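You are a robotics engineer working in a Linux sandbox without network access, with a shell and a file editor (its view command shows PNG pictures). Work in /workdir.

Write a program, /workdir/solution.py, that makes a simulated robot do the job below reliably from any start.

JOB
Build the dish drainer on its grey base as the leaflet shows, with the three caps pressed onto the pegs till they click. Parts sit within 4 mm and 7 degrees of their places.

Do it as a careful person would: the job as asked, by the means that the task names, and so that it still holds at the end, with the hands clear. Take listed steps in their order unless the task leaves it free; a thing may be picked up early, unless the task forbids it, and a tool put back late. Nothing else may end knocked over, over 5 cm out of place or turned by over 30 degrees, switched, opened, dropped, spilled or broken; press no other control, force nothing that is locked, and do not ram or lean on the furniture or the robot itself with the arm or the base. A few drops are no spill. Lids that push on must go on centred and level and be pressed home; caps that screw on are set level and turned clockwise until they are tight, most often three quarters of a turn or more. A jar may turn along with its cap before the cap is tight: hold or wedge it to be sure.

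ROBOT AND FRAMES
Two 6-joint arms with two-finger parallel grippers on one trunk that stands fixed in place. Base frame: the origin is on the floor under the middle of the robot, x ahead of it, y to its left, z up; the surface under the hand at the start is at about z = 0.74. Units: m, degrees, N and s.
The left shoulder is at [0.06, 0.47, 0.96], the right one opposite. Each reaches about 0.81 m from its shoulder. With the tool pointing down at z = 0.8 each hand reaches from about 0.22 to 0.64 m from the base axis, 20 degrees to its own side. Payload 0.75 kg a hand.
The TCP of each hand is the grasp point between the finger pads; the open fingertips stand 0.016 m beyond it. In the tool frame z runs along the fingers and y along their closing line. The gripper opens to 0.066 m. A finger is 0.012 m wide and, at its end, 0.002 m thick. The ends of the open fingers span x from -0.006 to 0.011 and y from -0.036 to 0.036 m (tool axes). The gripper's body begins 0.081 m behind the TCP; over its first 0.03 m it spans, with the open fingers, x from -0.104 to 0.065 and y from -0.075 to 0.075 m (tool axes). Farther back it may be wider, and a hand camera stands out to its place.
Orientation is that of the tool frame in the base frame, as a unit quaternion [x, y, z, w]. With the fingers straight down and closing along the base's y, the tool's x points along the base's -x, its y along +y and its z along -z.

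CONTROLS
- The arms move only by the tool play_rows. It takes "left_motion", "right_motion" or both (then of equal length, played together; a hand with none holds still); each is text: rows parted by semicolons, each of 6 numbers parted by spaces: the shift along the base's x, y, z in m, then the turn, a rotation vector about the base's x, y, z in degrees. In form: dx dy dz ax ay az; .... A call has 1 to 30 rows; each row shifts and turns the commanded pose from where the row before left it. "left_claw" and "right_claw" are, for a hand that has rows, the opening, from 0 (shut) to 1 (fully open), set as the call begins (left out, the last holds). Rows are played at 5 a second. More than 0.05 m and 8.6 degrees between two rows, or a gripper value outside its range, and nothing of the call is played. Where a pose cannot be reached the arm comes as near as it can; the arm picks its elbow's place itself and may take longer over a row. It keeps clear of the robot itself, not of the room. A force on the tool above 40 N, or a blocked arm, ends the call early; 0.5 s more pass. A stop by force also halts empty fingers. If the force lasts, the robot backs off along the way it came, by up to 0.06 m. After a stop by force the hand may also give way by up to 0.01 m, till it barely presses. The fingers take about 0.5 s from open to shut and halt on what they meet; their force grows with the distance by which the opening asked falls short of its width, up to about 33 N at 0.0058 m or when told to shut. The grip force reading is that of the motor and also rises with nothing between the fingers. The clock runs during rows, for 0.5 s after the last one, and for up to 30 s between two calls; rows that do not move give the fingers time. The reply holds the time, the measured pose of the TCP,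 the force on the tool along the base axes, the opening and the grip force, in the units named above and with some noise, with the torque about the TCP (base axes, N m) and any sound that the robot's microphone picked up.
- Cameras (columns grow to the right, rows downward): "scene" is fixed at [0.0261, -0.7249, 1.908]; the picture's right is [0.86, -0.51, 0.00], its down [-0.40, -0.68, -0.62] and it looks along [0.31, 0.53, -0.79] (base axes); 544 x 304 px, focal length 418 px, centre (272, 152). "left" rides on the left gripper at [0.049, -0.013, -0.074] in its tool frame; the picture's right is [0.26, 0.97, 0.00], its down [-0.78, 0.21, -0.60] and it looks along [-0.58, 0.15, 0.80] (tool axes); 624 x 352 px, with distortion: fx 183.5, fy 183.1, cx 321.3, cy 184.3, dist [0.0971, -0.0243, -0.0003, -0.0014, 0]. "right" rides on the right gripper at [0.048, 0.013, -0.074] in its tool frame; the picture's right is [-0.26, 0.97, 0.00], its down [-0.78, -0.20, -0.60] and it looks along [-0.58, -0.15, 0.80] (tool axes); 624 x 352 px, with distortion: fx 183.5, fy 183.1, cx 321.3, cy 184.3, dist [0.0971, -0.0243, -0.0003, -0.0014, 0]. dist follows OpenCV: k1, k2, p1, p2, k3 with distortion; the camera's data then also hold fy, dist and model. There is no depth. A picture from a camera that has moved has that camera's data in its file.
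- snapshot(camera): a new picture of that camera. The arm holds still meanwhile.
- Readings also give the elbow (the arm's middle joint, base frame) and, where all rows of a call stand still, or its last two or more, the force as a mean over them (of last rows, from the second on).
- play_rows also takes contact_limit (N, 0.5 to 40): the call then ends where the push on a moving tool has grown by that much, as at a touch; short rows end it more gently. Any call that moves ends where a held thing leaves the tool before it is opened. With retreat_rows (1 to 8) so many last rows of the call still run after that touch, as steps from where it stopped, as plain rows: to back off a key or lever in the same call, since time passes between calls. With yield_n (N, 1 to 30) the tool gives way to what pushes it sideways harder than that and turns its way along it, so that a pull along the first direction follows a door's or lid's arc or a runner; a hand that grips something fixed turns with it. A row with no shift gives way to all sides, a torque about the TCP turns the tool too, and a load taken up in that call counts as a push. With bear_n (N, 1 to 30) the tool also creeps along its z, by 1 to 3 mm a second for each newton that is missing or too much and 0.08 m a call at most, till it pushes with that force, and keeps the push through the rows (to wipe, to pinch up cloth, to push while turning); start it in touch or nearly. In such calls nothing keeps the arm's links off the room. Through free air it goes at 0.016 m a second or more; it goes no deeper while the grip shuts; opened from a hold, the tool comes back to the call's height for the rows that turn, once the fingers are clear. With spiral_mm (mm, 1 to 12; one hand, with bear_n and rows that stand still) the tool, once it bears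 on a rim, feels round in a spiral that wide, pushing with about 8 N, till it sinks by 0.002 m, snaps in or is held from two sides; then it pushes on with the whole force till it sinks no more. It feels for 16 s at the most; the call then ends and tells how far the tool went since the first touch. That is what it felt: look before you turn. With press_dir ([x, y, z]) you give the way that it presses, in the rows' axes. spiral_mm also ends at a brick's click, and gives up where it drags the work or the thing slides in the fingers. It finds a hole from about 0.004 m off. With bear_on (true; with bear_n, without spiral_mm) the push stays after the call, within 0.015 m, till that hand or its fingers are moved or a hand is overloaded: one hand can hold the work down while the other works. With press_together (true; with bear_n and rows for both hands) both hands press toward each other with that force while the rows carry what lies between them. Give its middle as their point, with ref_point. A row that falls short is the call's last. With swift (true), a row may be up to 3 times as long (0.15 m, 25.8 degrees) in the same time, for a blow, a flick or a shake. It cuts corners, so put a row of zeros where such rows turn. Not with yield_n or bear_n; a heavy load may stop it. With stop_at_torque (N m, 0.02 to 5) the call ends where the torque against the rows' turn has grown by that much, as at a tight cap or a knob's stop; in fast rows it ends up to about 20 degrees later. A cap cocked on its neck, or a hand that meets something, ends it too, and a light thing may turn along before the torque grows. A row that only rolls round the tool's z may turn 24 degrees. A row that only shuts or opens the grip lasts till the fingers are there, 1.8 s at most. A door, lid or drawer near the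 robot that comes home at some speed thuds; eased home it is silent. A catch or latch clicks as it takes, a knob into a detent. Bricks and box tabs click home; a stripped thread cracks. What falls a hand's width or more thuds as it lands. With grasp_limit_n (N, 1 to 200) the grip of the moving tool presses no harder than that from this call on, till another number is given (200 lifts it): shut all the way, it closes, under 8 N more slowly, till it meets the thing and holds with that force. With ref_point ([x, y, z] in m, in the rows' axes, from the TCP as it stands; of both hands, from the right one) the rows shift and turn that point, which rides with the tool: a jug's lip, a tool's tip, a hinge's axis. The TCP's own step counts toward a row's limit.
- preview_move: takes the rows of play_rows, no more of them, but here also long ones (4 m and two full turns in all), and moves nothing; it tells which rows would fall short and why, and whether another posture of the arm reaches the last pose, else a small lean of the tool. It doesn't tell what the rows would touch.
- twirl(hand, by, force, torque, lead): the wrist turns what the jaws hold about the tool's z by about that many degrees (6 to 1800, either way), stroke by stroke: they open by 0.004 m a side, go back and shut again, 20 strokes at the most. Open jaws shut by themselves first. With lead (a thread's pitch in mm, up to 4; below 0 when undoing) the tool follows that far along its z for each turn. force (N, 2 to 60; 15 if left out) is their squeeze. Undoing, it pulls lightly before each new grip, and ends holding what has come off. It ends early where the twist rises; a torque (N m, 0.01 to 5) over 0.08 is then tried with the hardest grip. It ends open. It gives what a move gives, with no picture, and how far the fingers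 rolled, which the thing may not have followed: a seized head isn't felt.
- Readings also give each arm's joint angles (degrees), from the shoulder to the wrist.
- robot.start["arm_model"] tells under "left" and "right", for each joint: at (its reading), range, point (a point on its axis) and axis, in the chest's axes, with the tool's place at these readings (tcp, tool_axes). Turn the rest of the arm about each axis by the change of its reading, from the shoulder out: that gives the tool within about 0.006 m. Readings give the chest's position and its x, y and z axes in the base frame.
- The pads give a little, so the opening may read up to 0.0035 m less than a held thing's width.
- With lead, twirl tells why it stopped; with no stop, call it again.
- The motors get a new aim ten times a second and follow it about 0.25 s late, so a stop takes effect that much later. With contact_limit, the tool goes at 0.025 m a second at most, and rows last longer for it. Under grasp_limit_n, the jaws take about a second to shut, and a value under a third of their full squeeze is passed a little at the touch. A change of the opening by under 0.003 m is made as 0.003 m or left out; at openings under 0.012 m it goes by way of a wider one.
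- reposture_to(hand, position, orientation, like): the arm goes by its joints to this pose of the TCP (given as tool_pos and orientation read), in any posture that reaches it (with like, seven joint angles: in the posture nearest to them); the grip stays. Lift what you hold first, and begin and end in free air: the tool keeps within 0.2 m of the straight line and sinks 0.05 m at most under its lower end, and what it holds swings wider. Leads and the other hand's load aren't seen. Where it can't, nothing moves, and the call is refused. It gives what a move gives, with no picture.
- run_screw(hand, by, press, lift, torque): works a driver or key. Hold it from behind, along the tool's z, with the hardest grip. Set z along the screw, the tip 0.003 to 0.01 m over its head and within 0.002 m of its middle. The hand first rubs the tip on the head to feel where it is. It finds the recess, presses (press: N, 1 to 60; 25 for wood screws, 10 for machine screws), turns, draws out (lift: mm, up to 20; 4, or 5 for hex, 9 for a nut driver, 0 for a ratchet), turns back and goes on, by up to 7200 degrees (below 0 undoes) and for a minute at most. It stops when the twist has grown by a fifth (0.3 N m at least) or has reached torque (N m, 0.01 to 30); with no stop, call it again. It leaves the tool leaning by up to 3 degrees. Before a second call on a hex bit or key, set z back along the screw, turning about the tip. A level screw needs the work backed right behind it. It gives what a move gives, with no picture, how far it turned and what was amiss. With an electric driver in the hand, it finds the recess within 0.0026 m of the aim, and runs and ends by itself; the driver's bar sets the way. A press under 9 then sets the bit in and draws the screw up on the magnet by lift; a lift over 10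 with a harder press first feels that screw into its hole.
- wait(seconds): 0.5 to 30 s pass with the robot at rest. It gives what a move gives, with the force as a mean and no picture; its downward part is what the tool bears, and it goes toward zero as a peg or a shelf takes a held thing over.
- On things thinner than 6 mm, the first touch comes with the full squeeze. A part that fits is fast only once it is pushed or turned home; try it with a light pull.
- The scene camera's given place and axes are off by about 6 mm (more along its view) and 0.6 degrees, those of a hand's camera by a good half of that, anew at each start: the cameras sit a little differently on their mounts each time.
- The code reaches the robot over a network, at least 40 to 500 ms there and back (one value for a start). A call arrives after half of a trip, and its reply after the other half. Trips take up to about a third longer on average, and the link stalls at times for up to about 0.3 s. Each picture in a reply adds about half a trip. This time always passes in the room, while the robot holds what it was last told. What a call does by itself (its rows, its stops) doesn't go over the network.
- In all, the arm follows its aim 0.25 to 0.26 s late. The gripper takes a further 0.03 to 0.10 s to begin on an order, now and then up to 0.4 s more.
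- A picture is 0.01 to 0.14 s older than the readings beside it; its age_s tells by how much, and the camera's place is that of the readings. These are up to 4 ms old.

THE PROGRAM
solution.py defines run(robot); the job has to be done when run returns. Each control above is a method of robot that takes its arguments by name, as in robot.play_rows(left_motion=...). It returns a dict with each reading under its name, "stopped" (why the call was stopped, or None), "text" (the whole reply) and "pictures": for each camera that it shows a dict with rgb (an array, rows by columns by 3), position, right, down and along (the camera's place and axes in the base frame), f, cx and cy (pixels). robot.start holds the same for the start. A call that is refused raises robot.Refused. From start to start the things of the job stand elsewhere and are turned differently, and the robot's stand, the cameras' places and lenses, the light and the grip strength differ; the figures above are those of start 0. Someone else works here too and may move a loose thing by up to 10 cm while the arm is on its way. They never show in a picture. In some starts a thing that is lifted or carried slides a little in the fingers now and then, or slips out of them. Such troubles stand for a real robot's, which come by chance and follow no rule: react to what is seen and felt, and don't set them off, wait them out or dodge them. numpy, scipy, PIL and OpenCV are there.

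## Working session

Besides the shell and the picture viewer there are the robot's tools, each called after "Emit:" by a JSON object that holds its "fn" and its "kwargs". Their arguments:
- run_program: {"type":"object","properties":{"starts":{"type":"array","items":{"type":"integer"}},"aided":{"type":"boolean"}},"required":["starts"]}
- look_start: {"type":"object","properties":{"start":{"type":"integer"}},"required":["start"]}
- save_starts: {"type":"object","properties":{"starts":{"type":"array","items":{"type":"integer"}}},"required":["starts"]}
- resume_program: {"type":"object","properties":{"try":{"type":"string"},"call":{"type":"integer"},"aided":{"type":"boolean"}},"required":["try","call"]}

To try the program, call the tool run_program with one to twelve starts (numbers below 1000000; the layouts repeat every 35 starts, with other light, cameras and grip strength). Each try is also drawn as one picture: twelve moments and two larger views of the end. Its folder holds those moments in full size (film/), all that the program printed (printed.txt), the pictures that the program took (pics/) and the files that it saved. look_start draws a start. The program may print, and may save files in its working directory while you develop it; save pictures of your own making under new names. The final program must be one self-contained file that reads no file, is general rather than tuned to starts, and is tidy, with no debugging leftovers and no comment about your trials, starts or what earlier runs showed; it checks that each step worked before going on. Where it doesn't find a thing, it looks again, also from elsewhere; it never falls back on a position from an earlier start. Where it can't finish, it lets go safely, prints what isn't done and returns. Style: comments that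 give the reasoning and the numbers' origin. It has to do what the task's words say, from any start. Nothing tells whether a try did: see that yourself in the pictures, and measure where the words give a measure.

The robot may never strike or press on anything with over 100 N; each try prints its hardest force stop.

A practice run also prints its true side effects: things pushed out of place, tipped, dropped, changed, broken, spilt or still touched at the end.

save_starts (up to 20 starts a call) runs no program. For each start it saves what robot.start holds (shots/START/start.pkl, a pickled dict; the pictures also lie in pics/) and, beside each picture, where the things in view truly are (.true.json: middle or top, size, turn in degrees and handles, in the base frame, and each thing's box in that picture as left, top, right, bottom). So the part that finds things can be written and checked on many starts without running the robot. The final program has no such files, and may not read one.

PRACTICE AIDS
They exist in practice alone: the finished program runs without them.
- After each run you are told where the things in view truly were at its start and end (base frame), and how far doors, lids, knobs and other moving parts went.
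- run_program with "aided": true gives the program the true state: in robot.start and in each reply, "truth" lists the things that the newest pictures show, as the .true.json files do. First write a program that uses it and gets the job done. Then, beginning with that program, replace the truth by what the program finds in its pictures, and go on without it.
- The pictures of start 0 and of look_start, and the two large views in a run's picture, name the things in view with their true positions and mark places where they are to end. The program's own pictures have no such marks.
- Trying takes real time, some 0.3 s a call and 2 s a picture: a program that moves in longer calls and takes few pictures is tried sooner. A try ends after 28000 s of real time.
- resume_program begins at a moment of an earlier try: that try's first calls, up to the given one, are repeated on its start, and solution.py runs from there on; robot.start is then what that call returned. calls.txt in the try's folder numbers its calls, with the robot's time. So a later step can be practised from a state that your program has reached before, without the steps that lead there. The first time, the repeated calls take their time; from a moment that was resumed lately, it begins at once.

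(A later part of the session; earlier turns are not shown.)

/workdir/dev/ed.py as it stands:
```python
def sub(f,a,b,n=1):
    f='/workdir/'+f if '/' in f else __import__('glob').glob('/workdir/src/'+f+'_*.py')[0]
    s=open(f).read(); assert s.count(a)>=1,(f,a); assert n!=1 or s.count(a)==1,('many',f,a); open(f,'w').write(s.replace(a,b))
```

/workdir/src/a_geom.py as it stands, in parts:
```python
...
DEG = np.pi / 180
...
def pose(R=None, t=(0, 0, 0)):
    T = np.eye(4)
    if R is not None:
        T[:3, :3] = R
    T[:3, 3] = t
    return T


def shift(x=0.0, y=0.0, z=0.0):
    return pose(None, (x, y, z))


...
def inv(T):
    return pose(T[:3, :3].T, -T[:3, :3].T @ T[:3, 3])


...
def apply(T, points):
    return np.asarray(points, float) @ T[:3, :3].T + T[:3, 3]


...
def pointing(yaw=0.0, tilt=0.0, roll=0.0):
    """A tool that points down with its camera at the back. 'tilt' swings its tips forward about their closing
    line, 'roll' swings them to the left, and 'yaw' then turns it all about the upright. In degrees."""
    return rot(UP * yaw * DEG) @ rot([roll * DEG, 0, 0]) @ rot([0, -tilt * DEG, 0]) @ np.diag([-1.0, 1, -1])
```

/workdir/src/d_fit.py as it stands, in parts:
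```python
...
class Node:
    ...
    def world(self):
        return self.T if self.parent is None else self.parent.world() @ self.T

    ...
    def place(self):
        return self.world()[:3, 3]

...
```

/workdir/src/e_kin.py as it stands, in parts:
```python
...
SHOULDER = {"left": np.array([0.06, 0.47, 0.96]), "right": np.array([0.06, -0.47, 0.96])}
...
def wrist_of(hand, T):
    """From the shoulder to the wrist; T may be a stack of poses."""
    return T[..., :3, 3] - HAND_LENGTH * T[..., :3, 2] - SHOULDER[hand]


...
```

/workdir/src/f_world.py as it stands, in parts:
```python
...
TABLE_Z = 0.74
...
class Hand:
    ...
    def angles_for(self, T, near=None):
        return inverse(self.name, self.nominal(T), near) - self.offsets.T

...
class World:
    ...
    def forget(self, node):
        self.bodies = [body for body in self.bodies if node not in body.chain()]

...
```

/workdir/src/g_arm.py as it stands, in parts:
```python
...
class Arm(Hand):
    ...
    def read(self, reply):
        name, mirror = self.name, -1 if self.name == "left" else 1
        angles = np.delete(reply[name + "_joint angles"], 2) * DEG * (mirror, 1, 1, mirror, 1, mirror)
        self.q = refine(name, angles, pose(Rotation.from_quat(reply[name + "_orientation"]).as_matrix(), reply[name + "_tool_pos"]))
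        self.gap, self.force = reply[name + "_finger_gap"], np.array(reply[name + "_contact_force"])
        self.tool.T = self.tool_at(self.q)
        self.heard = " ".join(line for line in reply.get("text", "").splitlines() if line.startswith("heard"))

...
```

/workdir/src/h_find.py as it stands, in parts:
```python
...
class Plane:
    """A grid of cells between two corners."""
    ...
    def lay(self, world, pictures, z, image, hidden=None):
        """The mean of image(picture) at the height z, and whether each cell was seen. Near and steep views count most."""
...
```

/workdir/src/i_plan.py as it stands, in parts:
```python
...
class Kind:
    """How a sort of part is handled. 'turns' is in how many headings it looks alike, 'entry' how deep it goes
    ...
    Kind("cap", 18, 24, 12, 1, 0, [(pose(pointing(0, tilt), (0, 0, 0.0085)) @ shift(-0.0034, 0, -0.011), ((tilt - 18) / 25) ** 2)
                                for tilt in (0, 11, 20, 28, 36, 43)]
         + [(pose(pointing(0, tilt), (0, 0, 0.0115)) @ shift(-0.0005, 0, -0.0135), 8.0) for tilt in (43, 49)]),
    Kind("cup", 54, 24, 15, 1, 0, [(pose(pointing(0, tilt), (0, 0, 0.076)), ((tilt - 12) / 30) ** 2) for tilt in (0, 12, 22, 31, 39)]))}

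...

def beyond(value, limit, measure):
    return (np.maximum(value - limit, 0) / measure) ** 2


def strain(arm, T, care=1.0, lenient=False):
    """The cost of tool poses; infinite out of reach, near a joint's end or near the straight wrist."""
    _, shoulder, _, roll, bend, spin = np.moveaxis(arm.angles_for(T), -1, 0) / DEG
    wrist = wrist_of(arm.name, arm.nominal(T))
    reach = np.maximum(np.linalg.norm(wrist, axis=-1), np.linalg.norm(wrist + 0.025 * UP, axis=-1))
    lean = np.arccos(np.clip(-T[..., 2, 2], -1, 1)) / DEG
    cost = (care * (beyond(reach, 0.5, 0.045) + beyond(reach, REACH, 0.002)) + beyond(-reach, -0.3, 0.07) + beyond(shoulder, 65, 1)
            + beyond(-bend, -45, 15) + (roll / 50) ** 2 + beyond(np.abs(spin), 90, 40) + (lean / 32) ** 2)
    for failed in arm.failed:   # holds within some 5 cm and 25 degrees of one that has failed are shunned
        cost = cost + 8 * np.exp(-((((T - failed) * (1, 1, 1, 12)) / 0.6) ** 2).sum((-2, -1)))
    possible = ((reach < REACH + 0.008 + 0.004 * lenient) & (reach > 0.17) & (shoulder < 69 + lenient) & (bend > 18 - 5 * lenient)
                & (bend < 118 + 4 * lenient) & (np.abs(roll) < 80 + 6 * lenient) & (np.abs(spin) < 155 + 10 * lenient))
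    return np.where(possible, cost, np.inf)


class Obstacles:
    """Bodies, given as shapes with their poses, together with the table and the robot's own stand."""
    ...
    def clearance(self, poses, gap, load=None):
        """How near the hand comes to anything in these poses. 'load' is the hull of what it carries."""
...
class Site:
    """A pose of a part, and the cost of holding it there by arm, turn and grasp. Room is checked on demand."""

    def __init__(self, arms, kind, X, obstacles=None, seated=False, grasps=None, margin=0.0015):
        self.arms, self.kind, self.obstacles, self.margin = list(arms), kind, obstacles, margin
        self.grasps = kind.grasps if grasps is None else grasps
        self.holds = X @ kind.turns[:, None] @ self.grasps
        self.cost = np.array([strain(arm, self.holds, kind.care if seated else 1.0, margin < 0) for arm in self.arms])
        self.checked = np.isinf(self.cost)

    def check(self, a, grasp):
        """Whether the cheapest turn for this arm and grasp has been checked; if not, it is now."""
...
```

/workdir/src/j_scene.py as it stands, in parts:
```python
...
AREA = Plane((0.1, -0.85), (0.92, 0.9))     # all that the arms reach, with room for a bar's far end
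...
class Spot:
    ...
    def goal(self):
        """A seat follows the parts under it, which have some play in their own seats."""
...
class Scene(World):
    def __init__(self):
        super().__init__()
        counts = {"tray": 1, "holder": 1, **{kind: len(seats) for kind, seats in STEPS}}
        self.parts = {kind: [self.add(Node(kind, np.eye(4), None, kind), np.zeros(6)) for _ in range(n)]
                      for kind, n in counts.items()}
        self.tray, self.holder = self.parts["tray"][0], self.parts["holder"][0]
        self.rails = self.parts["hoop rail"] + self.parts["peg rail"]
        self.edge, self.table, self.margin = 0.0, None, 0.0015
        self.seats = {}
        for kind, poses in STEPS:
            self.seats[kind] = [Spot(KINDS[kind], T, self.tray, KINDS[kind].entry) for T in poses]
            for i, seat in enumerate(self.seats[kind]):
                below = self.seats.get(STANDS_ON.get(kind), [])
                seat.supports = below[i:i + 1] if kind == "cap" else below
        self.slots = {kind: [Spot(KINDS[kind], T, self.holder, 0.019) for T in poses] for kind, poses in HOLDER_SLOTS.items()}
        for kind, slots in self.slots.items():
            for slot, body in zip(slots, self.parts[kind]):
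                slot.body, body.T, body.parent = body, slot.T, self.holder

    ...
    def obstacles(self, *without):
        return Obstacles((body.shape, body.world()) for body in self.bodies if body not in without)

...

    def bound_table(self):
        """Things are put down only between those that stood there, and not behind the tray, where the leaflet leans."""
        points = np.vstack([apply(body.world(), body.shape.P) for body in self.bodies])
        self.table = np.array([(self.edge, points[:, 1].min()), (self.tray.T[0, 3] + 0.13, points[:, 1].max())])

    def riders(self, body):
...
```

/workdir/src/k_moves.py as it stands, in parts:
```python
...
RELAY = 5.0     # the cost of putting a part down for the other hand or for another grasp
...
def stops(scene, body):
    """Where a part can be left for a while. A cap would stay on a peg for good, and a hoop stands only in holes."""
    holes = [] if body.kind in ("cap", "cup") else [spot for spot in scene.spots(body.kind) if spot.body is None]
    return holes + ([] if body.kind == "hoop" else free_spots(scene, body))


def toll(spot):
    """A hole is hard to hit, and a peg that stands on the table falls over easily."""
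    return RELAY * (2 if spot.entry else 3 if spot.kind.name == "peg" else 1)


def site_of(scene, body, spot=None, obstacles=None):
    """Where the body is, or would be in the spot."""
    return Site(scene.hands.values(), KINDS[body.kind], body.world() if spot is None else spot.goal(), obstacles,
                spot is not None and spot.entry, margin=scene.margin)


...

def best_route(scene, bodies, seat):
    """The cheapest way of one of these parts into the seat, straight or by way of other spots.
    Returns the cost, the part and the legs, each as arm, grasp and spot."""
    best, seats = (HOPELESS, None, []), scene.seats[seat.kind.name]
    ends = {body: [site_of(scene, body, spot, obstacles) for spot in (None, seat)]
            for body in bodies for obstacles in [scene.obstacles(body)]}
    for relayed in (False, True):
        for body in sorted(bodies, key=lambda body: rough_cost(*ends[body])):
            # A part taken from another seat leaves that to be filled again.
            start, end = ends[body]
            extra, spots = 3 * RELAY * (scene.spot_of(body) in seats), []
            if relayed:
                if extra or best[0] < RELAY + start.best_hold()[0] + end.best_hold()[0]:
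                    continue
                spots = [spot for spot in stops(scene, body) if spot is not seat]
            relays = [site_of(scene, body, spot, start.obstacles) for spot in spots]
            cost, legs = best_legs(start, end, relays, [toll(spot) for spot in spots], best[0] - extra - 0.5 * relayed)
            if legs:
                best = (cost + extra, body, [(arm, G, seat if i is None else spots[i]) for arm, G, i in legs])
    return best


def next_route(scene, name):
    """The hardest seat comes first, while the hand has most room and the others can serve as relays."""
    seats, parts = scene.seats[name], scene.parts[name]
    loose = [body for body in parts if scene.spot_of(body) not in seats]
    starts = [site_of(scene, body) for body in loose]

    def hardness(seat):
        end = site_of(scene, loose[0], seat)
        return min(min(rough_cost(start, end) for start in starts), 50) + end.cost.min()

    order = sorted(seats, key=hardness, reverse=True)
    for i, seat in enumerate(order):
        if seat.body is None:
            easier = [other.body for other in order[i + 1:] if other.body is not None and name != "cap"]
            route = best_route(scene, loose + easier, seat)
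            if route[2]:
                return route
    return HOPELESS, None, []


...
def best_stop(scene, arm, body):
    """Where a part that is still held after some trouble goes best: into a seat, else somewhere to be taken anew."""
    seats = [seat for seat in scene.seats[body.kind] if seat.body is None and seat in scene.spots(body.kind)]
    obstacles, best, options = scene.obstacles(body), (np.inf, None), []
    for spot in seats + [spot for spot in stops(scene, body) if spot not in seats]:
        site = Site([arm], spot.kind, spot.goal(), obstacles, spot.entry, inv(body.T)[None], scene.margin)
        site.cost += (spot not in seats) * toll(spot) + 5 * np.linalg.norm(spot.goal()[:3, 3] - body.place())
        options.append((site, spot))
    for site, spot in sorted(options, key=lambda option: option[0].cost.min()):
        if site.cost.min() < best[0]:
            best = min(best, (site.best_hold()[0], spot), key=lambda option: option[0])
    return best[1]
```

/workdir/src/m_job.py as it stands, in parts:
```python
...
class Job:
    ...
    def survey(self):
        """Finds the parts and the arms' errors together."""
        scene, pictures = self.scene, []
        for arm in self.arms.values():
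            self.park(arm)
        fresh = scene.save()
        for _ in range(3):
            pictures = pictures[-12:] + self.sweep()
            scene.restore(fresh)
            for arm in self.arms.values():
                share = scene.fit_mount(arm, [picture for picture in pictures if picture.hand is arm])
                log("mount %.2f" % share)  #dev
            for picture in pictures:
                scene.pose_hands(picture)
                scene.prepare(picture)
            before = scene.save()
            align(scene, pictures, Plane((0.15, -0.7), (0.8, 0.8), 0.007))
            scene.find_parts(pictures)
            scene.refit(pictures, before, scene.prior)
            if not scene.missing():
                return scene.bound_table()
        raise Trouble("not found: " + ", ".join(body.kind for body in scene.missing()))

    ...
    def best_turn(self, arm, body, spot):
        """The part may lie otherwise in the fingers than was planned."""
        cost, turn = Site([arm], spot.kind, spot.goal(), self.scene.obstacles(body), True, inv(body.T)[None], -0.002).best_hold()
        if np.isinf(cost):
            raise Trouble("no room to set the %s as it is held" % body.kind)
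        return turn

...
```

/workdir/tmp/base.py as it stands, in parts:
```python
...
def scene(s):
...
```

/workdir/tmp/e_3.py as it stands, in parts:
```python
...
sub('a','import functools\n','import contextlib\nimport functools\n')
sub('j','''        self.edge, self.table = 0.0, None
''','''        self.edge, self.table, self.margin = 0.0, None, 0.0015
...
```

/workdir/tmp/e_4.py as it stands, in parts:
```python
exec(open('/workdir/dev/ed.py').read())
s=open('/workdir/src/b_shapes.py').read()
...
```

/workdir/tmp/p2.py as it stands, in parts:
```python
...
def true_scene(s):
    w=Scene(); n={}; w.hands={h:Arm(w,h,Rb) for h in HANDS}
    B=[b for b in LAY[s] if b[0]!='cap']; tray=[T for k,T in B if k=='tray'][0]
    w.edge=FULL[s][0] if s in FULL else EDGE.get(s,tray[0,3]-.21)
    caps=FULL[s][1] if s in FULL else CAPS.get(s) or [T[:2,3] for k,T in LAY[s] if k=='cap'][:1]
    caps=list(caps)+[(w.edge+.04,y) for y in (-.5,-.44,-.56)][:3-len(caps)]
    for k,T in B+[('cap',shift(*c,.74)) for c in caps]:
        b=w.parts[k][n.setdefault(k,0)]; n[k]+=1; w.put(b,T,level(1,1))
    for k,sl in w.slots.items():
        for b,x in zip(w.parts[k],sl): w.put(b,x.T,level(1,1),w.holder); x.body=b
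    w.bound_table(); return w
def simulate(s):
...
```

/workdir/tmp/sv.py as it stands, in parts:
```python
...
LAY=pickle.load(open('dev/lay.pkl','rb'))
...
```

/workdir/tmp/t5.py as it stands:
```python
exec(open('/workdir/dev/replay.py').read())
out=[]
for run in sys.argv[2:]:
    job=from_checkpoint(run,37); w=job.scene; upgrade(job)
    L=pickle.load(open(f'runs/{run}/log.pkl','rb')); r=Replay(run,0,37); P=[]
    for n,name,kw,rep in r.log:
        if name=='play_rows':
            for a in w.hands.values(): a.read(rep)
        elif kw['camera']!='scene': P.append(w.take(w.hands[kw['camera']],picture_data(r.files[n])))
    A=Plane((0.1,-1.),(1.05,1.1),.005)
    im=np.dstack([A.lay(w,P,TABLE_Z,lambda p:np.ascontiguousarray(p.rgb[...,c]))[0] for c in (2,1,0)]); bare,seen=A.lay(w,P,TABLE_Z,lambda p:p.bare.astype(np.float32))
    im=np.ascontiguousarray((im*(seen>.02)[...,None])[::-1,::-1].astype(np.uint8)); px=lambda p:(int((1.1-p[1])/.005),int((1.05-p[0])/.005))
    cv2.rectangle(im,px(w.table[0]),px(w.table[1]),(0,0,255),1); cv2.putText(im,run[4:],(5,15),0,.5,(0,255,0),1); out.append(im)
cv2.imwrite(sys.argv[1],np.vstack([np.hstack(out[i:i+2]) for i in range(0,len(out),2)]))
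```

View /workdir/tmp/o.png

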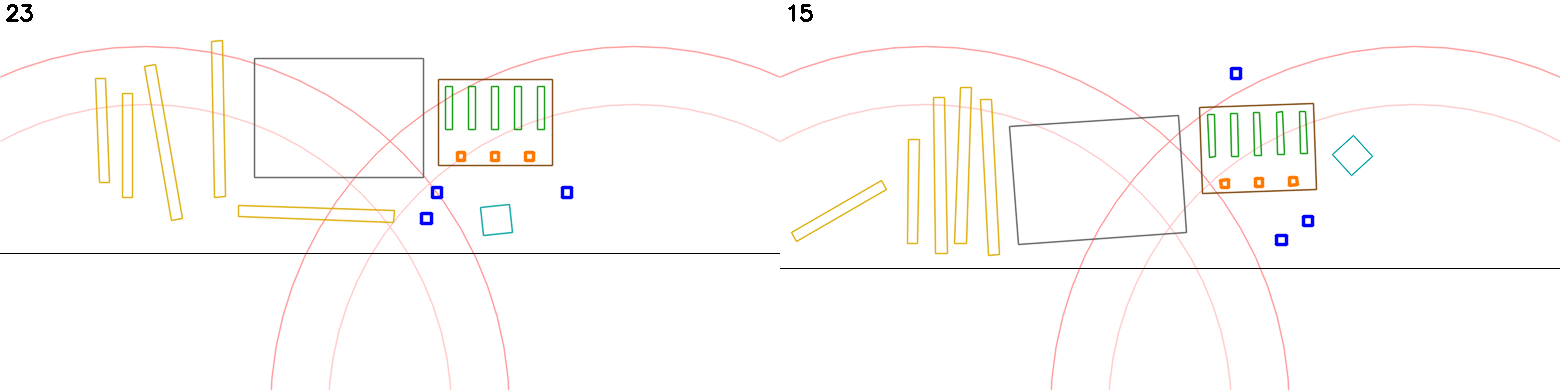

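```bash
cd /workdir && cat src/e_kin.py && cd tmp && cat > t7.py <<'E'
from p2 import *
w=true_scene(15); arm=w.hands['right']; ob=Obstacles([])
for tilt in (43,46,49,52,55,58,61):
  for h,back,side in ((0.0115,0.0135,0.0005),(0.012,0.0155,0.0),(0.013,0.0164,-0.001)):
    G=pose(pointing(0,tilt),(0,0,h))@shift(-side,0,-back); out=[]
    for r in (0.71,0.72,0.73,0.735,0.74,0.745,0.75):
        T=shift(*(SHOULDER['right'][:2]+(r,0)),TABLE_Z)@G
        out.append('%.1f/%.3f'%(arm.angles_for(T)[1]/DEG,np.linalg.norm(wrist_of('right',T))))
    print(tilt,h,'clear %.1f'%(ob.clearance([T],0.03)*1000),*out)
print([b.place() for b in w.parts['cap']], [T[:2,3] for k,T in LAY[15] if k=='cap'])
E
python3 t7.py; grep -h "peg cap" ../runs/033_start50/*.txt | head; ls ../runs/033_start50 | head -30
```

```text
# ----------------------------------------------------------------------------
# The arms' geometry, as the arm model in robot.start gives it. The six angles
# are: heading, shoulder, elbow, forearm roll, wrist bend and hand roll.
# ----------------------------------------------------------------------------
SHOULDER = {"left": np.array([0.06, 0.47, 0.96]), "right": np.array([0.06, -0.47, 0.96])}
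UPPER_ARM, FOREARM, HAND_LENGTH = np.array([0.06, 0.0, 0.3]), 0.3, 0.1997
JOINT_AXES = np.eye(3)[[2, 1, 1, 0, 1, 0]]
TOOL_AXES = np.array([[0.0, 0, 1], [0, 1, 0], [-1, 0, 0]])
JOINT_LOW = np.array([-175, -104, 2, -175, -105, -175]) * DEG
JOINT_HIGH = np.array([175, 70, 178, 175, 126, 175]) * DEG


def forward(hand, q):
    """The tool's pose, and a point on each joint's axis with that axis."""
    R, p, points, axes = np.eye(3), SHOULDER[hand], [], []
    links = (np.zeros(3), UPPER_ARM, np.zeros(3), (FOREARM, 0, 0), np.zeros(3), (HAND_LENGTH, 0, 0))
    for axis, angle, link in zip(JOINT_AXES, q - np.array([0, 0, np.pi / 2, 0, 0, 0]), links):
        points.append(p)
        axes.append(R @ axis)
        R = R @ rot(axis * angle)
        p = p + R @ link
    return pose(R @ TOOL_AXES, p), np.array(points), np.array(axes)


def jacobian(hand, q):
    """Shift of the TCP and turn of the tool, in base axes, for a turn of each joint."""
    T, points, axes = forward(hand, q)
    return np.c_[np.cross(axes, T[:3, 3] - points), axes].T


def wrist_of(hand, T):
    """From the shoulder to the wrist; T may be a stack of poses."""
    return T[..., :3, 3] - HAND_LENGTH * T[..., :3, 2] - SHOULDER[hand]


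def inverse(hand, T, near=None):
    """The angles with the elbow up; the arm is stretched toward what it cannot reach. The wrist may bend
    either way: the one is taken that leaves the forearm's roll nearest to that of 'near', or to zero."""
    x, y, z = np.moveaxis(wrist_of(hand, T), -1, 0)
    a, d = np.linalg.norm(UPPER_ARM), np.sqrt(x * x + y * y + z * z)
    at_shoulder = np.arccos(np.clip((a * a + d * d - FOREARM ** 2) / (2 * a * d), -1, 1))
    at_elbow = np.arccos(np.clip((d * d - a * a - FOREARM ** 2) / (2 * a * FOREARM), -1, 1))
    crank = np.arctan2(UPPER_ARM[0], UPPER_ARM[2])
    turn, shoulder, elbow = np.arctan2(y, x), np.arctan2(np.hypot(x, y), z) - at_shoulder - crank, at_elbow + crank
    ahead = heading(turn) * np.sin(shoulder + elbow)[..., None] + UP * np.cos(shoulder + elbow)[..., None]
    left = heading(turn + np.pi / 2)
    R = np.stack([ahead, left, np.cross(ahead, left)], -2) @ T[..., :3, :3] @ TOOL_AXES.T
    roll, spin = np.arctan2(R[..., 1, 0], -R[..., 2, 0]), np.arctan2(R[..., 0, 1], R[..., 0, 2])
    other = np.abs(wrap(roll - (0 if near is None else near[3]))) > np.pi / 2
    bend = np.arccos(np.clip(R[..., 0, 0], -1, 1)) * np.where(other, -1, 1)
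    return np.stack([turn, shoulder, elbow, wrap(roll + np.pi * other), bend, wrap(spin + np.pi * other)], -1)


def refine(hand, q, T):
    """Angles near q that fit the pose T: a pose is read finer (0.03 mm, 0.04 degrees) than they are (0.03 degrees)."""
    now, weight = forward(hand, q)[0], 1 / np.repeat([0.03 * MM, 0.04 * DEG], 3)
    J = jacobian(hand, q) * weight[:, None]
    error = np.r_[T[:3, 3] - now[:3, 3], rotvec(T[:3, :3] @ now[:3, :3].T)] * weight
    return q + np.linalg.solve(J.T @ J + np.eye(6) / (0.1 * DEG) ** 2, J.T @ error)
43 0.0115 clear 8.1 63.6/0.567 66.4/0.577 69.7/0.587 71.7/0.592 74.1/0.597 77.4/0.602 83.6/0.607
43 0.012 clear 9.7 63.0/0.566 65.7/0.575 68.8/0.585 70.7/0.590 73.0/0.595 75.8/0.600 81.0/0.605
43 0.013 clear 10.7 62.5/0.564 65.2/0.574 68.3/0.584 70.1/0.589 72.2/0.594 74.8/0.599 78.8/0.604
46 0.0115 clear 7.9 62.7/0.560 65.1/0.570 68.0/0.580 69.6/0.585 71.5/0.590 73.7/0.595 76.5/0.600
46 0.012 clear 9.4 62.1/0.558 64.5/0.568 67.3/0.578 68.8/0.583 70.6/0.588 72.6/0.593 75.1/0.598
46 0.013 clear 10.3 61.6/0.557 64.0/0.567 66.7/0.577 68.3/0.582 70.0/0.587 71.9/0.592 74.3/0.597
49 0.0115 clear 7.7 62.0/0.554 64.3/0.564 66.9/0.573 68.3/0.578 69.9/0.583 71.7/0.588 73.7/0.593
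49 0.012 clear 9.1 61.5/0.552 63.7/0.562 66.2/0.572 67.6/0.576 69.1/0.581 70.8/0.586 72.7/0.591
49 0.013 clear 10.0 61.1/0.550 63.3/0.560 65.7/0.570 67.1/0.575 68.6/0.580 70.2/0.585 72.1/0.590
52 0.0115 clear 7.6 61.7/0.548 63.8/0.558 66.2/0.568 67.5/0.572 68.9/0.577 70.4/0.582 72.1/0.587
52 0.012 clear 8.9 61.1/0.546 63.2/0.556 65.5/0.565 66.8/0.570 68.1/0.575 69.6/0.580 71.3/0.585
52 0.013 clear 9.7 60.8/0.544 62.8/0.554 65.1/0.564 66.3/0.569 67.7/0.574 69.1/0.579 70.7/0.584
55 0.0115 clear 7.4 61.6/0.542 63.6/0.552 65.8/0.562 67.0/0.567 68.3/0.572 69.7/0.577 71.2/0.582
55 0.012 clear 8.7 61.1/0.540 63.0/0.550 65.2/0.560 66.4/0.565 67.6/0.570 68.9/0.575 70.4/0.580
55 0.013 clear 9.4 60.7/0.539 62.7/0.549 64.8/0.559 65.9/0.564 67.2/0.569 68.5/0.574 69.9/0.579
58 0.0115 clear 7.3 61.8/0.538 63.6/0.548 65.7/0.558 66.8/0.563 68.0/0.567 69.3/0.572 70.7/0.577
58 0.012 clear 8.5 61.2/0.536 63.1/0.546 65.1/0.556 66.2/0.560 67.4/0.565 68.6/0.570 70.0/0.575
58 0.013 clear 9.1 60.9/0.534 62.8/0.544 64.8/0.554 65.8/0.559 67.0/0.564 68.2/0.569 69.5/0.574
61 0.0115 clear 2.7 62.1/0.534 63.9/0.544 65.9/0.554 66.9/0.559 68.1/0.564 69.3/0.568 70.5/0.573
61 0.012 clear 3.7 61.6/0.532 63.4/0.542 65.3/0.552 66.4/0.557 67.5/0.561 68.6/0.566 69.9/0.571
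61 0.013 clear 4.3 61.3/0.531 63.1/0.540 65.0/0.550 66.0/0.555 67.1/0.560 68.2/0.565 69.5/0.570
[array([ 0.709, -0.127,  0.74 ]), array([ 0.388, -0.214,  0.74 ]), array([ 0.424, -0.266,  0.74 ])] [array([ 0.411, -0.262])]
calls.txt
ck0037.pkl
ck0042.pkl
ck0052.pkl
ck0070.pkl
ck0144.pkl
ck0174.pkl
ck0227.pkl
ck0262.pkl
ck0298.pkl
ck0395.pkl
ck0488.pkl
ck0505.pkl
ck0520.pkl
ck0536.pkl
ck0549.pkl
ck0577.pkl
ck0593.pkl
ck0613.pkl
ck0629.pkl
ck0657.pkl
ck0672.pkl
ck0691.pkl
ck0708.pkl
ck0736.pkl
film
film.png
log.pkl
log.txt
pics
```

```bash
cd /workdir && python3 - <<'E'
exec(open('/workdir/dev/ed.py').read())
sub('i','''                                for tilt in (0, 11, 20, 28, 36, 43)]
         + [(pose(pointing(0, tilt), (0, 0, 0.0115)) @ shift(-0.0005, 0, -0.0135), 8.0) for tilt in (43, 49)]),
    Kind("cup", 54, 24, 15, 1, 0, [(pose(pointing(0, tilt), (0, 0, 0.076)), ((tilt - 12) / 30) ** 2) for tilt in (0, 12, 22, 31, 39)]))}''',
'''                                for tilt in (-28, -15, 0, 11, 20, 28, 36, 43)]
         + [(pose(pointing(0, tilt), (0, 0, 0.0115)) @ shift(-0.0005, 0, -0.0135), 8.0) for tilt in (43, 49, 54)]),
    Kind("cup", 54, 24, 15, 1, 0, [(pose(pointing(0, tilt), (0, 0, 0.076)), ((tilt - 12) / 30) ** 2)
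                                for tilt in (-28, -15, 0, 12, 22, 31, 39)]))}''')
sub('j','''    def bound_table(self):
        """Things are put down only between those that stood there, and not behind the tray, where the leaflet leans."""
        points = np.vstack([apply(body.world(), body.shape.P) for body in self.bodies])
        self.table = np.array([(self.edge, points[:, 1].min()), (self.tray.T[0, 3] + 0.13, points[:, 1].max())])
''','''    def bound_table(self, pictures):
        """Things are put down between those that stood there and on bare top that adjoins them, up to 25 mm
        from its end. Not behind the tray: the leaflet leans there."""
        bare, seen = AREA.lay(self, pictures, TABLE_Z, lambda picture: picture.bare)
        x, y, back = AREA.xy[:, 0, 0], AREA.xy[0, :, 1], self.tray.T[0, 3] + 0.13
        taken = np.concatenate([apply(body.world(), body.shape.P)[:, 1] for body in self.bodies])
        between = (y > taken.min() - 0.02) & (y < taken.max() + 0.02)
        stretches = ndimage.label(between | ((bare * (seen > 0.1))[(x > self.edge + 0.02) & (x < back)].mean(0) > 0.8))[0]
        top = y[stretches == stretches[between][0]]
        self.table = np.array([(self.edge, min(top[0] + 0.025, taken.min())), (back, max(top[-1] - 0.025, taken.max()))])
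''')
sub('m','scene.bound_table()','scene.bound_table(pictures)')
sub('tmp/p2.py','w.bound_table(); return w','''ys=np.concatenate([apply(b.world(),b.shape.P)[:,1] for b in w.bodies]); c=(ys.min()+ys.max()+2*tray[1,3])/4
    w.table=np.array([(w.edge,min(ys.min(),c-.55)),(tray[0,3]+.13,max(ys.max(),c+.55))]); return w''')
sub('tmp/t5.py',"    A=Plane(","    old=w.table; w.bound_table(P); print(run,old[:,1],w.table[:,1],np.ptp(w.table[:,1]))\n    A=Plane(")
E
cd tmp; export OMP_NUM_THREADS=1; cat > t7.py <<'E'
from p2 import *
w=true_scene(15); b=w.parts['cap'][0]
for k in ('hoop','peg'):
    for x in w.parts[k]: w.forget(x)
s=site_of(w,b,None,w.obstacles(b)); print(s.cost[1].min(0)); 
for g in range(len(s.grasps)):
    while not s.check(1,g): pass
print(s.cost[1].min(0), s.cost[1].argmin(0))
E
python3 t7.py; python3 t5.py /workdir/tmp/oa.png 032_start{35,36,37,38,39,40,41,42,43,44,45,46} 033_start{47,48,49,50,51,53}
```

```text
[inf inf inf inf inf inf inf inf inf inf inf]
[inf inf inf inf inf inf inf inf inf inf inf] [0 0 0 0 0 0 0 0 0 0 0]
032_start35 [-0.423  0.608] [-0.516  0.655] 1.1709999999999998
032_start36 [-0.445  0.612] [-0.555  0.631] 1.186
032_start37 [-0.561  0.569] [-0.618  0.569] 1.187035333879615
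032_start38 [-0.576  0.5  ] [-0.618  0.568] 1.186
032_start39 [-0.441  0.525] [-0.567  0.616] 1.183
032_start40 [-0.639  0.517] [-0.663  0.52 ] 1.1829999999999998
032_start41 [-0.461  0.633] [-0.507  0.676] 1.1829999999999998
032_start42 [-0.499  0.483] [-0.621  0.562] 1.1829999999999998
032_start43 [-0.37  0.63] [-0.51   0.673] 1.1829999999999998
032_start44 [-0.429  0.512] [-0.606  0.577] 1.1829999999999998
032_start45 [-0.434  0.536] [-0.561  0.625] 1.186
032_start46 [-0.492  0.567] [-0.57   0.613] 1.1829999999999998
033_start47 [-0.558  0.468] [-0.66   0.523] 1.183
033_start48 [-0.55   0.495] [-0.612  0.574] 1.186
033_start49 [-0.472  0.669] [-0.507  0.679] 1.186
033_start50 [-0.38   0.727] [-0.465  0.727] 1.192140319800036
033_start51 [-0.561  0.576] [-0.612  0.576] 1.1878283182642455
033_start53 [-0.538  0.531] [-0.57  0.61] 1.1800000000000002
```

View /workdir/tmp/oa.png

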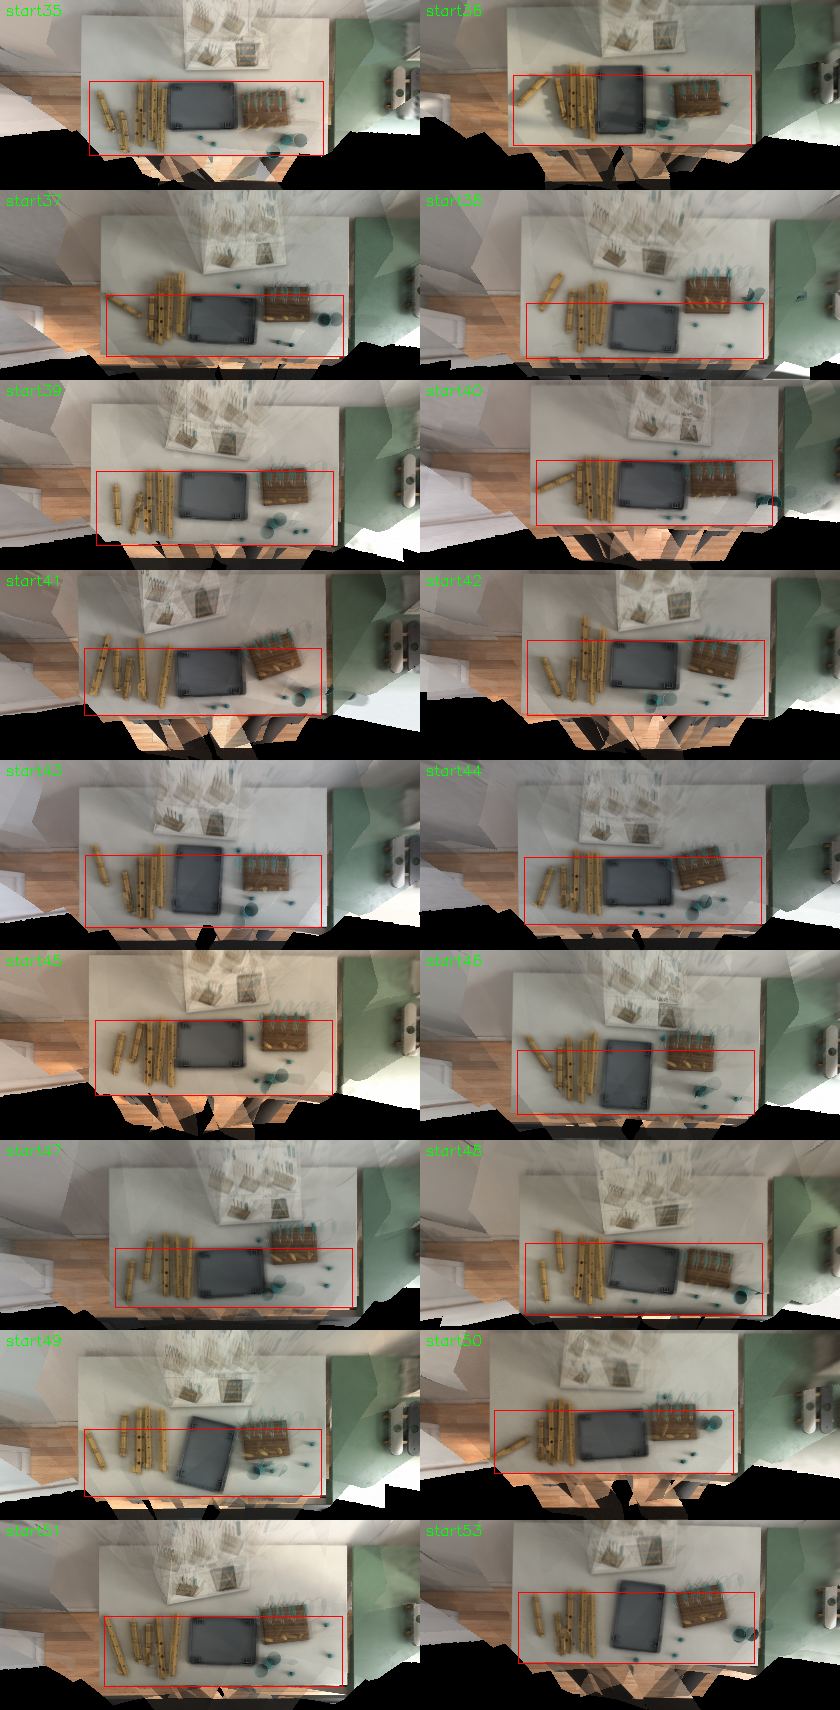

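```bash
cd /workdir/tmp; export OMP_NUM_THREADS=1; cat > t7.py <<'E'
from p2 import *
w=true_scene(15); arm=w.hands['right']; ob=Obstacles([])
for tilt in (36,40,43,46,49,52,55,58):
    G=pose(pointing(0,tilt),(0,0,.0115))@shift(-.0005,0,-.0135); out=[]
    for r in (0.70,0.71,0.72,0.73,0.735,0.74):
        T=shift(*(SHOULDER['right'][:2]+(r,0)),TABLE_Z)@G; q=arm.angles_for(T)/DEG
        out.append('s%.1f/b%.0f'%(q[1],q[4]))
    print(tilt,*out)
E
python3 t7.py; sed -n '/^class Hand/,/^class World/p' ../src/f_world.py; grep -n "cap" ../runs/033_start50/log.txt | head -20 | cut -c1-200
```

```text
36 s64.4/b32 s67.7/b36 s71.9/b40 s82.1/b51 s82.0/b51 s82.0/b51
40 s62.3/b24 s65.0/b27 s68.2/b30 s72.2/b35 s75.0/b38 s79.8/b43
43 s61.2/b18 s63.6/b21 s66.4/b24 s69.7/b28 s71.7/b30 s74.1/b32
46 s60.5/b13 s62.7/b15 s65.1/b18 s68.0/b21 s69.6/b23 s71.5/b25
49 s60.0/b7 s62.0/b10 s64.3/b12 s66.9/b15 s68.3/b17 s69.9/b18
52 s59.8/b2 s61.7/b4 s63.8/b7 s66.2/b9 s67.5/b11 s68.9/b13
55 s59.8/b-3 s61.6/b-1 s63.6/b2 s65.8/b4 s67.0/b5 s68.3/b7
58 s60.0/b-8 s61.8/b-6 s63.6/b-4 s65.7/b-1 s66.8/b0 s68.0/b2
class Hand:
    """Where a hand truly is. The task puts it some millimetres and degrees off its readings; an offset for
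    each joint and for the arm's base explains that to 0.5 mm and 0.08 degrees, and 'slack' holds the rest."""
    SLACK = sigma(0.5, 0.5, 0.5, 0.08, 0.08, 0.08)

    def __init__(self, world, name, start):
        self.world, self.name = world, name
        model = start["arm_model"][name]
        read = pose(Rotation.from_matrix(np.array(model["tool_axes"]).T).as_matrix(),
                    np.add(model["tcp"], start["chest position"]))
        self.given_mount = inv(read) @ Picture(start["pictures"][name]).given
        self.tool = Node(name + " tool", read)
        self.base = world.add(Node(name + " base", shift(*SHOULDER[name])), sigma(7, 4, 3, 0.3, 0.3, 0.3))
        self.offsets = world.add(Angles(name + " offsets", np.zeros(6)), np.array([1.2, 0.6, 0.6, 3, 2, 2.8]) * DEG)
        self.slack = world.add(Node(name + " slack", np.eye(4)), self.SLACK)
        self.camera = world.add(Node(name + " camera", self.given_mount, self.tool), sigma(2, 2, 3.5, 0.25, 0.25, 0.25))
        self.q, self.gap = inverse(name, read), start[name + "_finger_gap"]
        self.last_seen, self.whites = read, []

    def tool_at(self, q):
        return self.base.T @ shift(*-SHOULDER[self.name]) @ forward(self.name, q + self.offsets.T)[0] @ self.slack.T

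    def nominal(self, T):
        """The true pose T as an arm without errors in base and slack would have to take it."""
        return shift(*SHOULDER[self.name]) @ inv(self.base.T) @ T @ inv(self.slack.T)

    def angles_for(self, T, near=None):
        return inverse(self.name, self.nominal(T), near) - self.offsets.T

    def sensitivity(self, q):
        """The tool's own twist for a change of the base, of the offsets and of the slack."""
        true_q = q + self.offsets.T
        R = forward(self.name, true_q)[0][:3, :3]
        return {self.base: adjoint(inv(self.tool.T) @ self.base.T),
                self.offsets: np.kron(np.eye(2), R.T) @ jacobian(self.name, true_q), self.slack: np.eye(6)}

    def forget_slack(self):
        """The slack holds for one neighbourhood: it fades over 0.15 m or 40 degrees."""
        way = untwist(inv(self.last_seen) @ self.tool.T)
        keep = np.exp(-np.linalg.norm(way[:3]) / 0.15 - np.linalg.norm(way[3:]) / (40 * DEG) - 0.03)
        self.slack.T = twist(keep * untwist(self.slack.T))
        self.world.loosen(self.slack, self.SLACK * np.sqrt(1 - keep ** 2), keep)
        self.last_seen = self.tool.T


class World:
23:37 confirm cap [0.709 -0.128  0.74]: 21 0.92 colour 0.90
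24:37 confirm cap [0.39  -0.217  0.74]: 34 0.94 colour 0.96
25:37 confirm cap [0.426 -0.267  0.74]: 35 0.95 colour 0.93
268:517    see [0.3 0.1 -0.2] peg [0.5 1.4 0. 1.2 -0.4 0.] 29/0.45 c0.93 ODD cap 4/0.18 c204/0.06
283:536 route cap 8.6
284:536 PICK right cap [0.424 -0.264 0.74] reach 0.437 lean 36 q456 -41 59 133
285:539    see [0.2 -0.5 0.4] cap [-0. -0. -0. -0. 0. -0.] 15/0.98 c1.00
286:541    see [-0.1 -0.2 0.1] cap [0. 0.1 -0. 0. -0. -0.] 16/0.98 c1.00
287:543    see [0.2 0.1 0.2] cap [0. 0. 0. 0. -0. -0.] 17/0.89 c1.00
289:546    see [-0. -0.1 0.1] cap [0.1 -0.1 0.2 -0.1 -0.1 -0.] 6/0.63 c1.00
291:549 DROP cap 0.8201015866375684 [0.388 0.11 0.901]
292:549 CK drop cap t 850.0
302:577 DROPEND cap
326:613 route cap 8.5
327:613 PICK right cap [0.388 -0.213 0.74] reach 0.450 lean 36 q456 37 64 -136
328:617    see [0.1 -0.2 -0.8] cap [-0. 0. 0. -0. 0. -0.] 15/1.00 c1.00 ODD hoop 11/0.19 c144/0.69
329:620    see [0.1 0.1 -0.3] cap [0. 0. 0. 0. -0. -0.] 16/0.99 c1.00
330:623    see [0.1 0.1 -0.1] cap [-0. 0. 0. 0. 0. -0.] 17/0.98 c1.00
332:626    see [-0.2 0. -0.2] cap [-0.1 0.1 0.3 0.2 0.2 -0.] 7/0.70 c1.00
334:629 DROP cap 1.006137204003396 [0.387 0.131 0.907]
```

```bash
cd /workdir && python3 - <<'E'
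exec(open('/workdir/dev/ed.py').read())
sub('i','(bend > 18 - 5 * lenient)','(bend > 18 - 9 * lenient)')
sub('i','grasps=None, margin=0.0015):','grasps=None, margin=USUAL):')
sub('i','''def beyond(value, limit, measure):''','''# The room that the hand has to have. Where that leaves no way, it may brush a thing and go nearer its joints' ends.
USUAL, LENIENT = 0.0015, -0.002


def beyond(value, limit, measure):''')
sub('i','margin < 0) for arm','margin == LENIENT) for arm')
sub('j','self.edge, self.table, self.margin = 0.0, None, 0.0015','self.edge, self.table = 0.0, None')
sub('k','def site_of(scene, body, spot=None, obstacles=None):','def site_of(scene, body, spot=None, obstacles=None, margin=USUAL):')
sub('k','margin=scene.margin)','margin=margin)')
sub('k','def best_route(scene, bodies, seat):','def best_route(scene, bodies, seat, margin):')
sub('k','site_of(scene, body, spot, obstacles) for spot in (None, seat)]','site_of(scene, body, spot, obstacles, margin) for spot in (None, seat)]')
sub('k','relays = [site_of(scene, body, spot, start.obstacles) for spot in spots]','relays = [site_of(scene, body, spot, start.obstacles, margin) for spot in spots]')
sub('k','''    for i, seat in enumerate(order):
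        if seat.body is None:
            easier = [other.body for other in order[i + 1:] if other.body is not None and name != "cap"]
            route = best_route(scene, loose + easier, seat)
            if route[2]:
                return route
''','''    for margin, (i, seat) in itertools.product((USUAL, LENIENT), enumerate(order)):
        if seat.body is None:
            easier = [other.body for other in order[i + 1:] if other.body is not None and name != "cap"]
            cost, body, legs = best_route(scene, loose + easier, seat, margin)
            if legs:
                return cost + 8 * RELAY * (margin == LENIENT), body, legs
''')
sub('k','''    for spot in seats + [spot for spot in stops(scene, body) if spot not in seats]:
        site = Site([arm], spot.kind, spot.goal(), obstacles, spot.entry, inv(body.T)[None], scene.margin)
        site.cost += (spot not in seats) * toll(spot) + 5 * np.linalg.norm(spot.goal()[:3, 3] - body.place())
''','''    for spot, margin in itertools.product(seats + [spot for spot in stops(scene, body) if spot not in seats], (USUAL, LENIENT)):
        site = Site([arm], spot.kind, spot.goal(), obstacles, spot.entry, inv(body.T)[None], margin)
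        site.cost += ((spot not in seats) * toll(spot) + 8 * RELAY * (margin == LENIENT)
                      + 5 * np.linalg.norm(spot.goal()[:3, 3] - body.place()))
''')
sub('m','inv(body.T)[None], -0.002)','inv(body.T)[None], LENIENT)')
E
cd tmp; export OMP_NUM_THREADS=1; (python3 p2.py 15 23 & python3 p2.py 34 30; wait) | cut -c1-220; head -60 ../runs/033_start52/log.txt | cut -c1-150
```

```text
15 239 [-0.083 -0.025 0.] 0 room 0.045 (1) tow 0 T[0.42 0.11] -86 | br:3L 0L hl:0L 1L pl:2L hp:14RL 12R 7R 5R 4R pg:13R 16L 20RL 14R cp:12RL 12RL 77R cp:5R 6+5s
34 100 [-0.064 -0.075 0.] 3.141592653589793 room 0.128 (6) aside cup [ 0.34 -0.23] aside cap [ 0.54 -0.47] tow 0 T[ 0.37 -0.02] -96 | br:8LR 1L hl:1L 23L pl:5L hp:3R 1R 1R 0R 0R pg:8R 4R 2R cp:9R 7R 8R cp:0R 34+5s
23 192 [-0.185 0. 0.] 0 room 0.147 (3) aside hoop rail [0.51 0.6 ] aside cap [0.58 0.37] tow 1 T[0.44 0.1 ] -90 | br:4L 0L hl:1L 0L pl:2L hp:15RL 11R 7R 6R 7R pg:22RL 22RL 13R cp:5L 18RL 19RL cp:5R 26+8s
30 177 [-0.118 -0.025 0.] 0 room 0.080 (5) aside cap [0.51 0.61] tow 0 T[0.42 0.1 ] -84 | br:4L 0L hl:1L 1L pl:2L hp:15RL 10R 7R 6R 11R pg:21RL 21RL 13R cp:4L 15RL 15RL cp:5R 40+8s
37 mount 1.00
37 mount 1.00
37 confirm tray [0.408 0.081 0.74]: 100 0.82 colour 1.00
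37 confirm holder [0.449 -0.218  0.74]: 347 0.10 colour 0.09
37 confirm holder [0.447 -0.217  0.74]: 363 0.79 colour 0.94
37 confirm cup [0.415 -0.753  0.74]: 30 0.09 colour 0.97
37 confirm cup [0.81  -0.556  0.74]: 52 0.06 colour 0.65
37 confirm cup [0.346 -0.481  0.74]: 31 0.00 colour 0.71
37 confirm cup [0.81  -0.824  0.74]: 50 0.01 colour 0.65
37 confirm cap [0.312 -0.213  0.74]: 19 0.93 colour 1.00
37 confirm cap [0.239 -0.099  0.74]: 12 0.89 colour 0.98
37 confirm cap [0.737 0.137 0.74]: 25 0.33 colour 0.33
37 confirm cap [0.407 -0.407  0.74]: 31 0.56 colour 0.67
37 confirm cap [0.421 -0.388  0.74]: 30 0.37 colour 0.33
69 mount 1.00
69 mount 1.00
69 confirm tray [0.404 0.09  0.74]: 149 0.83 colour 1.00
69 confirm holder [0.45  -0.206  0.74]: 370 0.15 colour 0.09
69 confirm holder [0.45  -0.205  0.74]: 355 0.81 colour 0.95
69 confirm hoop rail [0.391 0.442 0.74]: 78 0.83 colour 0.98
69 confirm hoop rail [0.38  0.392 0.74]: 84 0.75 colour 1.00
69 confirm peg rail [0.377 0.311 0.74]: 79 0.81 colour 1.00
69 confirm bearer [0.332 0.5   0.74]: 87 0.75 colour 1.00
69 confirm bearer [0.543 0.569 0.74]: 100 0.63 colour 1.00
69 confirm cup [0.281 -0.389  0.74]: 56 0.42 colour 0.99
69 confirm cup [0.278 -0.383  0.74]: 56 0.49 colour 0.99
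69 confirm cup [0.799 -0.564  0.74]: 51 0.03 colour 0.62
69 confirm cup [0.41  -0.747  0.74]: 48 0.04 colour 0.71
69 confirm cap [0.238 -0.09   0.74]: 26 0.82 colour 0.93
69 confirm cap [0.312 -0.202  0.74]: 28 0.70 colour 0.86
69 confirm cap [0.408 -0.386  0.74]: 27 0.47 colour 0.84
69 confirm cap [0.733 0.153 0.74]: 29 0.57 colour 0.74
69 confirm cap [0.408 -0.386  0.74]: 27 0.47 colour 0.84
69 confirm cap [0.733 0.153 0.74]: 29 0.63 colour 0.73
69 holes [[[-0.05, -0.05], [0.22, 0.22], [0.22, 0.22]], [[0.26, -0.09], [0.04, 0.01], [0.03, 0.02]]]
69 CK survey t None
69 tray plan 210 [-0.025 -0.025 0.] 3.141592653589793 room 0.050
69 TOW right [-0.025 -0.025 0.] reach 0.501 lean 10 q456 -11 50 61
71    see [0.7 -0.7 -0.1] tray [-0. 0. 0. -0. -0. 0.] 26/0.78 c1.00
76    see [0.2 -0.1 -0.] tray [-0. 0. 0. 0. -0. 0.] 30/0.76 c1.00
76    WIDE [30.18 1.] [-1.2 0.2 0. -0. 0. -0.1]
81    see [0. -0. -0.3] tray [-0. 0.1 -0. -0. 0. -0.] 30/0.87 c1.00
91    see [-0.2 0. 0.] tray [-0.6 -0.3 0.1 -0. 0. -0.7] 25/0.88 c1.00
91   tray at [0.38 0.067] -174.1553274096691
91 CK bearer t None
91 route bearer 1.7
91 PICK left bearer [0.543 0.57 0.74] reach 0.462 lean 12 q456 -15 44 73
96    see [0.2 0.4 -0.2] bearer [0. 0.1 0. 0. 0. -0.1] 71/0.89 c1.00
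100    see [0.4 0.3 0.1] bearer [-0. 0. -0. -0. -0. -0.] 47/0.87 c1.00
104    see [-0.2 0.1 0.1] bearer [0. -0. -0. -0. -0. -0.] 50/0.83 c1.00
106   shut 0.0191 [-0.1 0.2 0.2 -0.3 -0. 0.1]
108    see [-0.1 0. -0.1] bearer [-0.5 -0. 0.3 -0.1 0.1 -0.] 48/0.85 c1.00
108 PLACE left bearer [0.5 0.079 0.746] reach 0.545 lean 12 q456 -10 57 52
112    see [0.4 -0. 0.] bearer [0.1 -0. 0.1 -0. 0.1 -0.] 43/0.66 c0.99
114    see [0. 0. 0.1] bearer [0.1 0. 0. -0. -0. -0.] 47/0.65 c0.99
123   plunge [-0.2 -0.1 11.9] 0.4 2 [2. 0.1 6.3] F [-11.9 7.7 2.8] sd [0.3 0.7] 
124   plunge [-0.2 -0.1 11.9] 0.4 2 [0.4 -1.3 -0.4] F [2.8 -0.8 3.4] sd [0.3 0.7] 
125   down [0.4 -1.3 -0.5] F [4.5 -2.5 3.7]
126    see [0.1 0.1 -0.1] bearer [0. -0. 0.1 -0.1 0. -0.] 41/0.80 c0.99
126   home [0.4 -0.8 -0.7]
```

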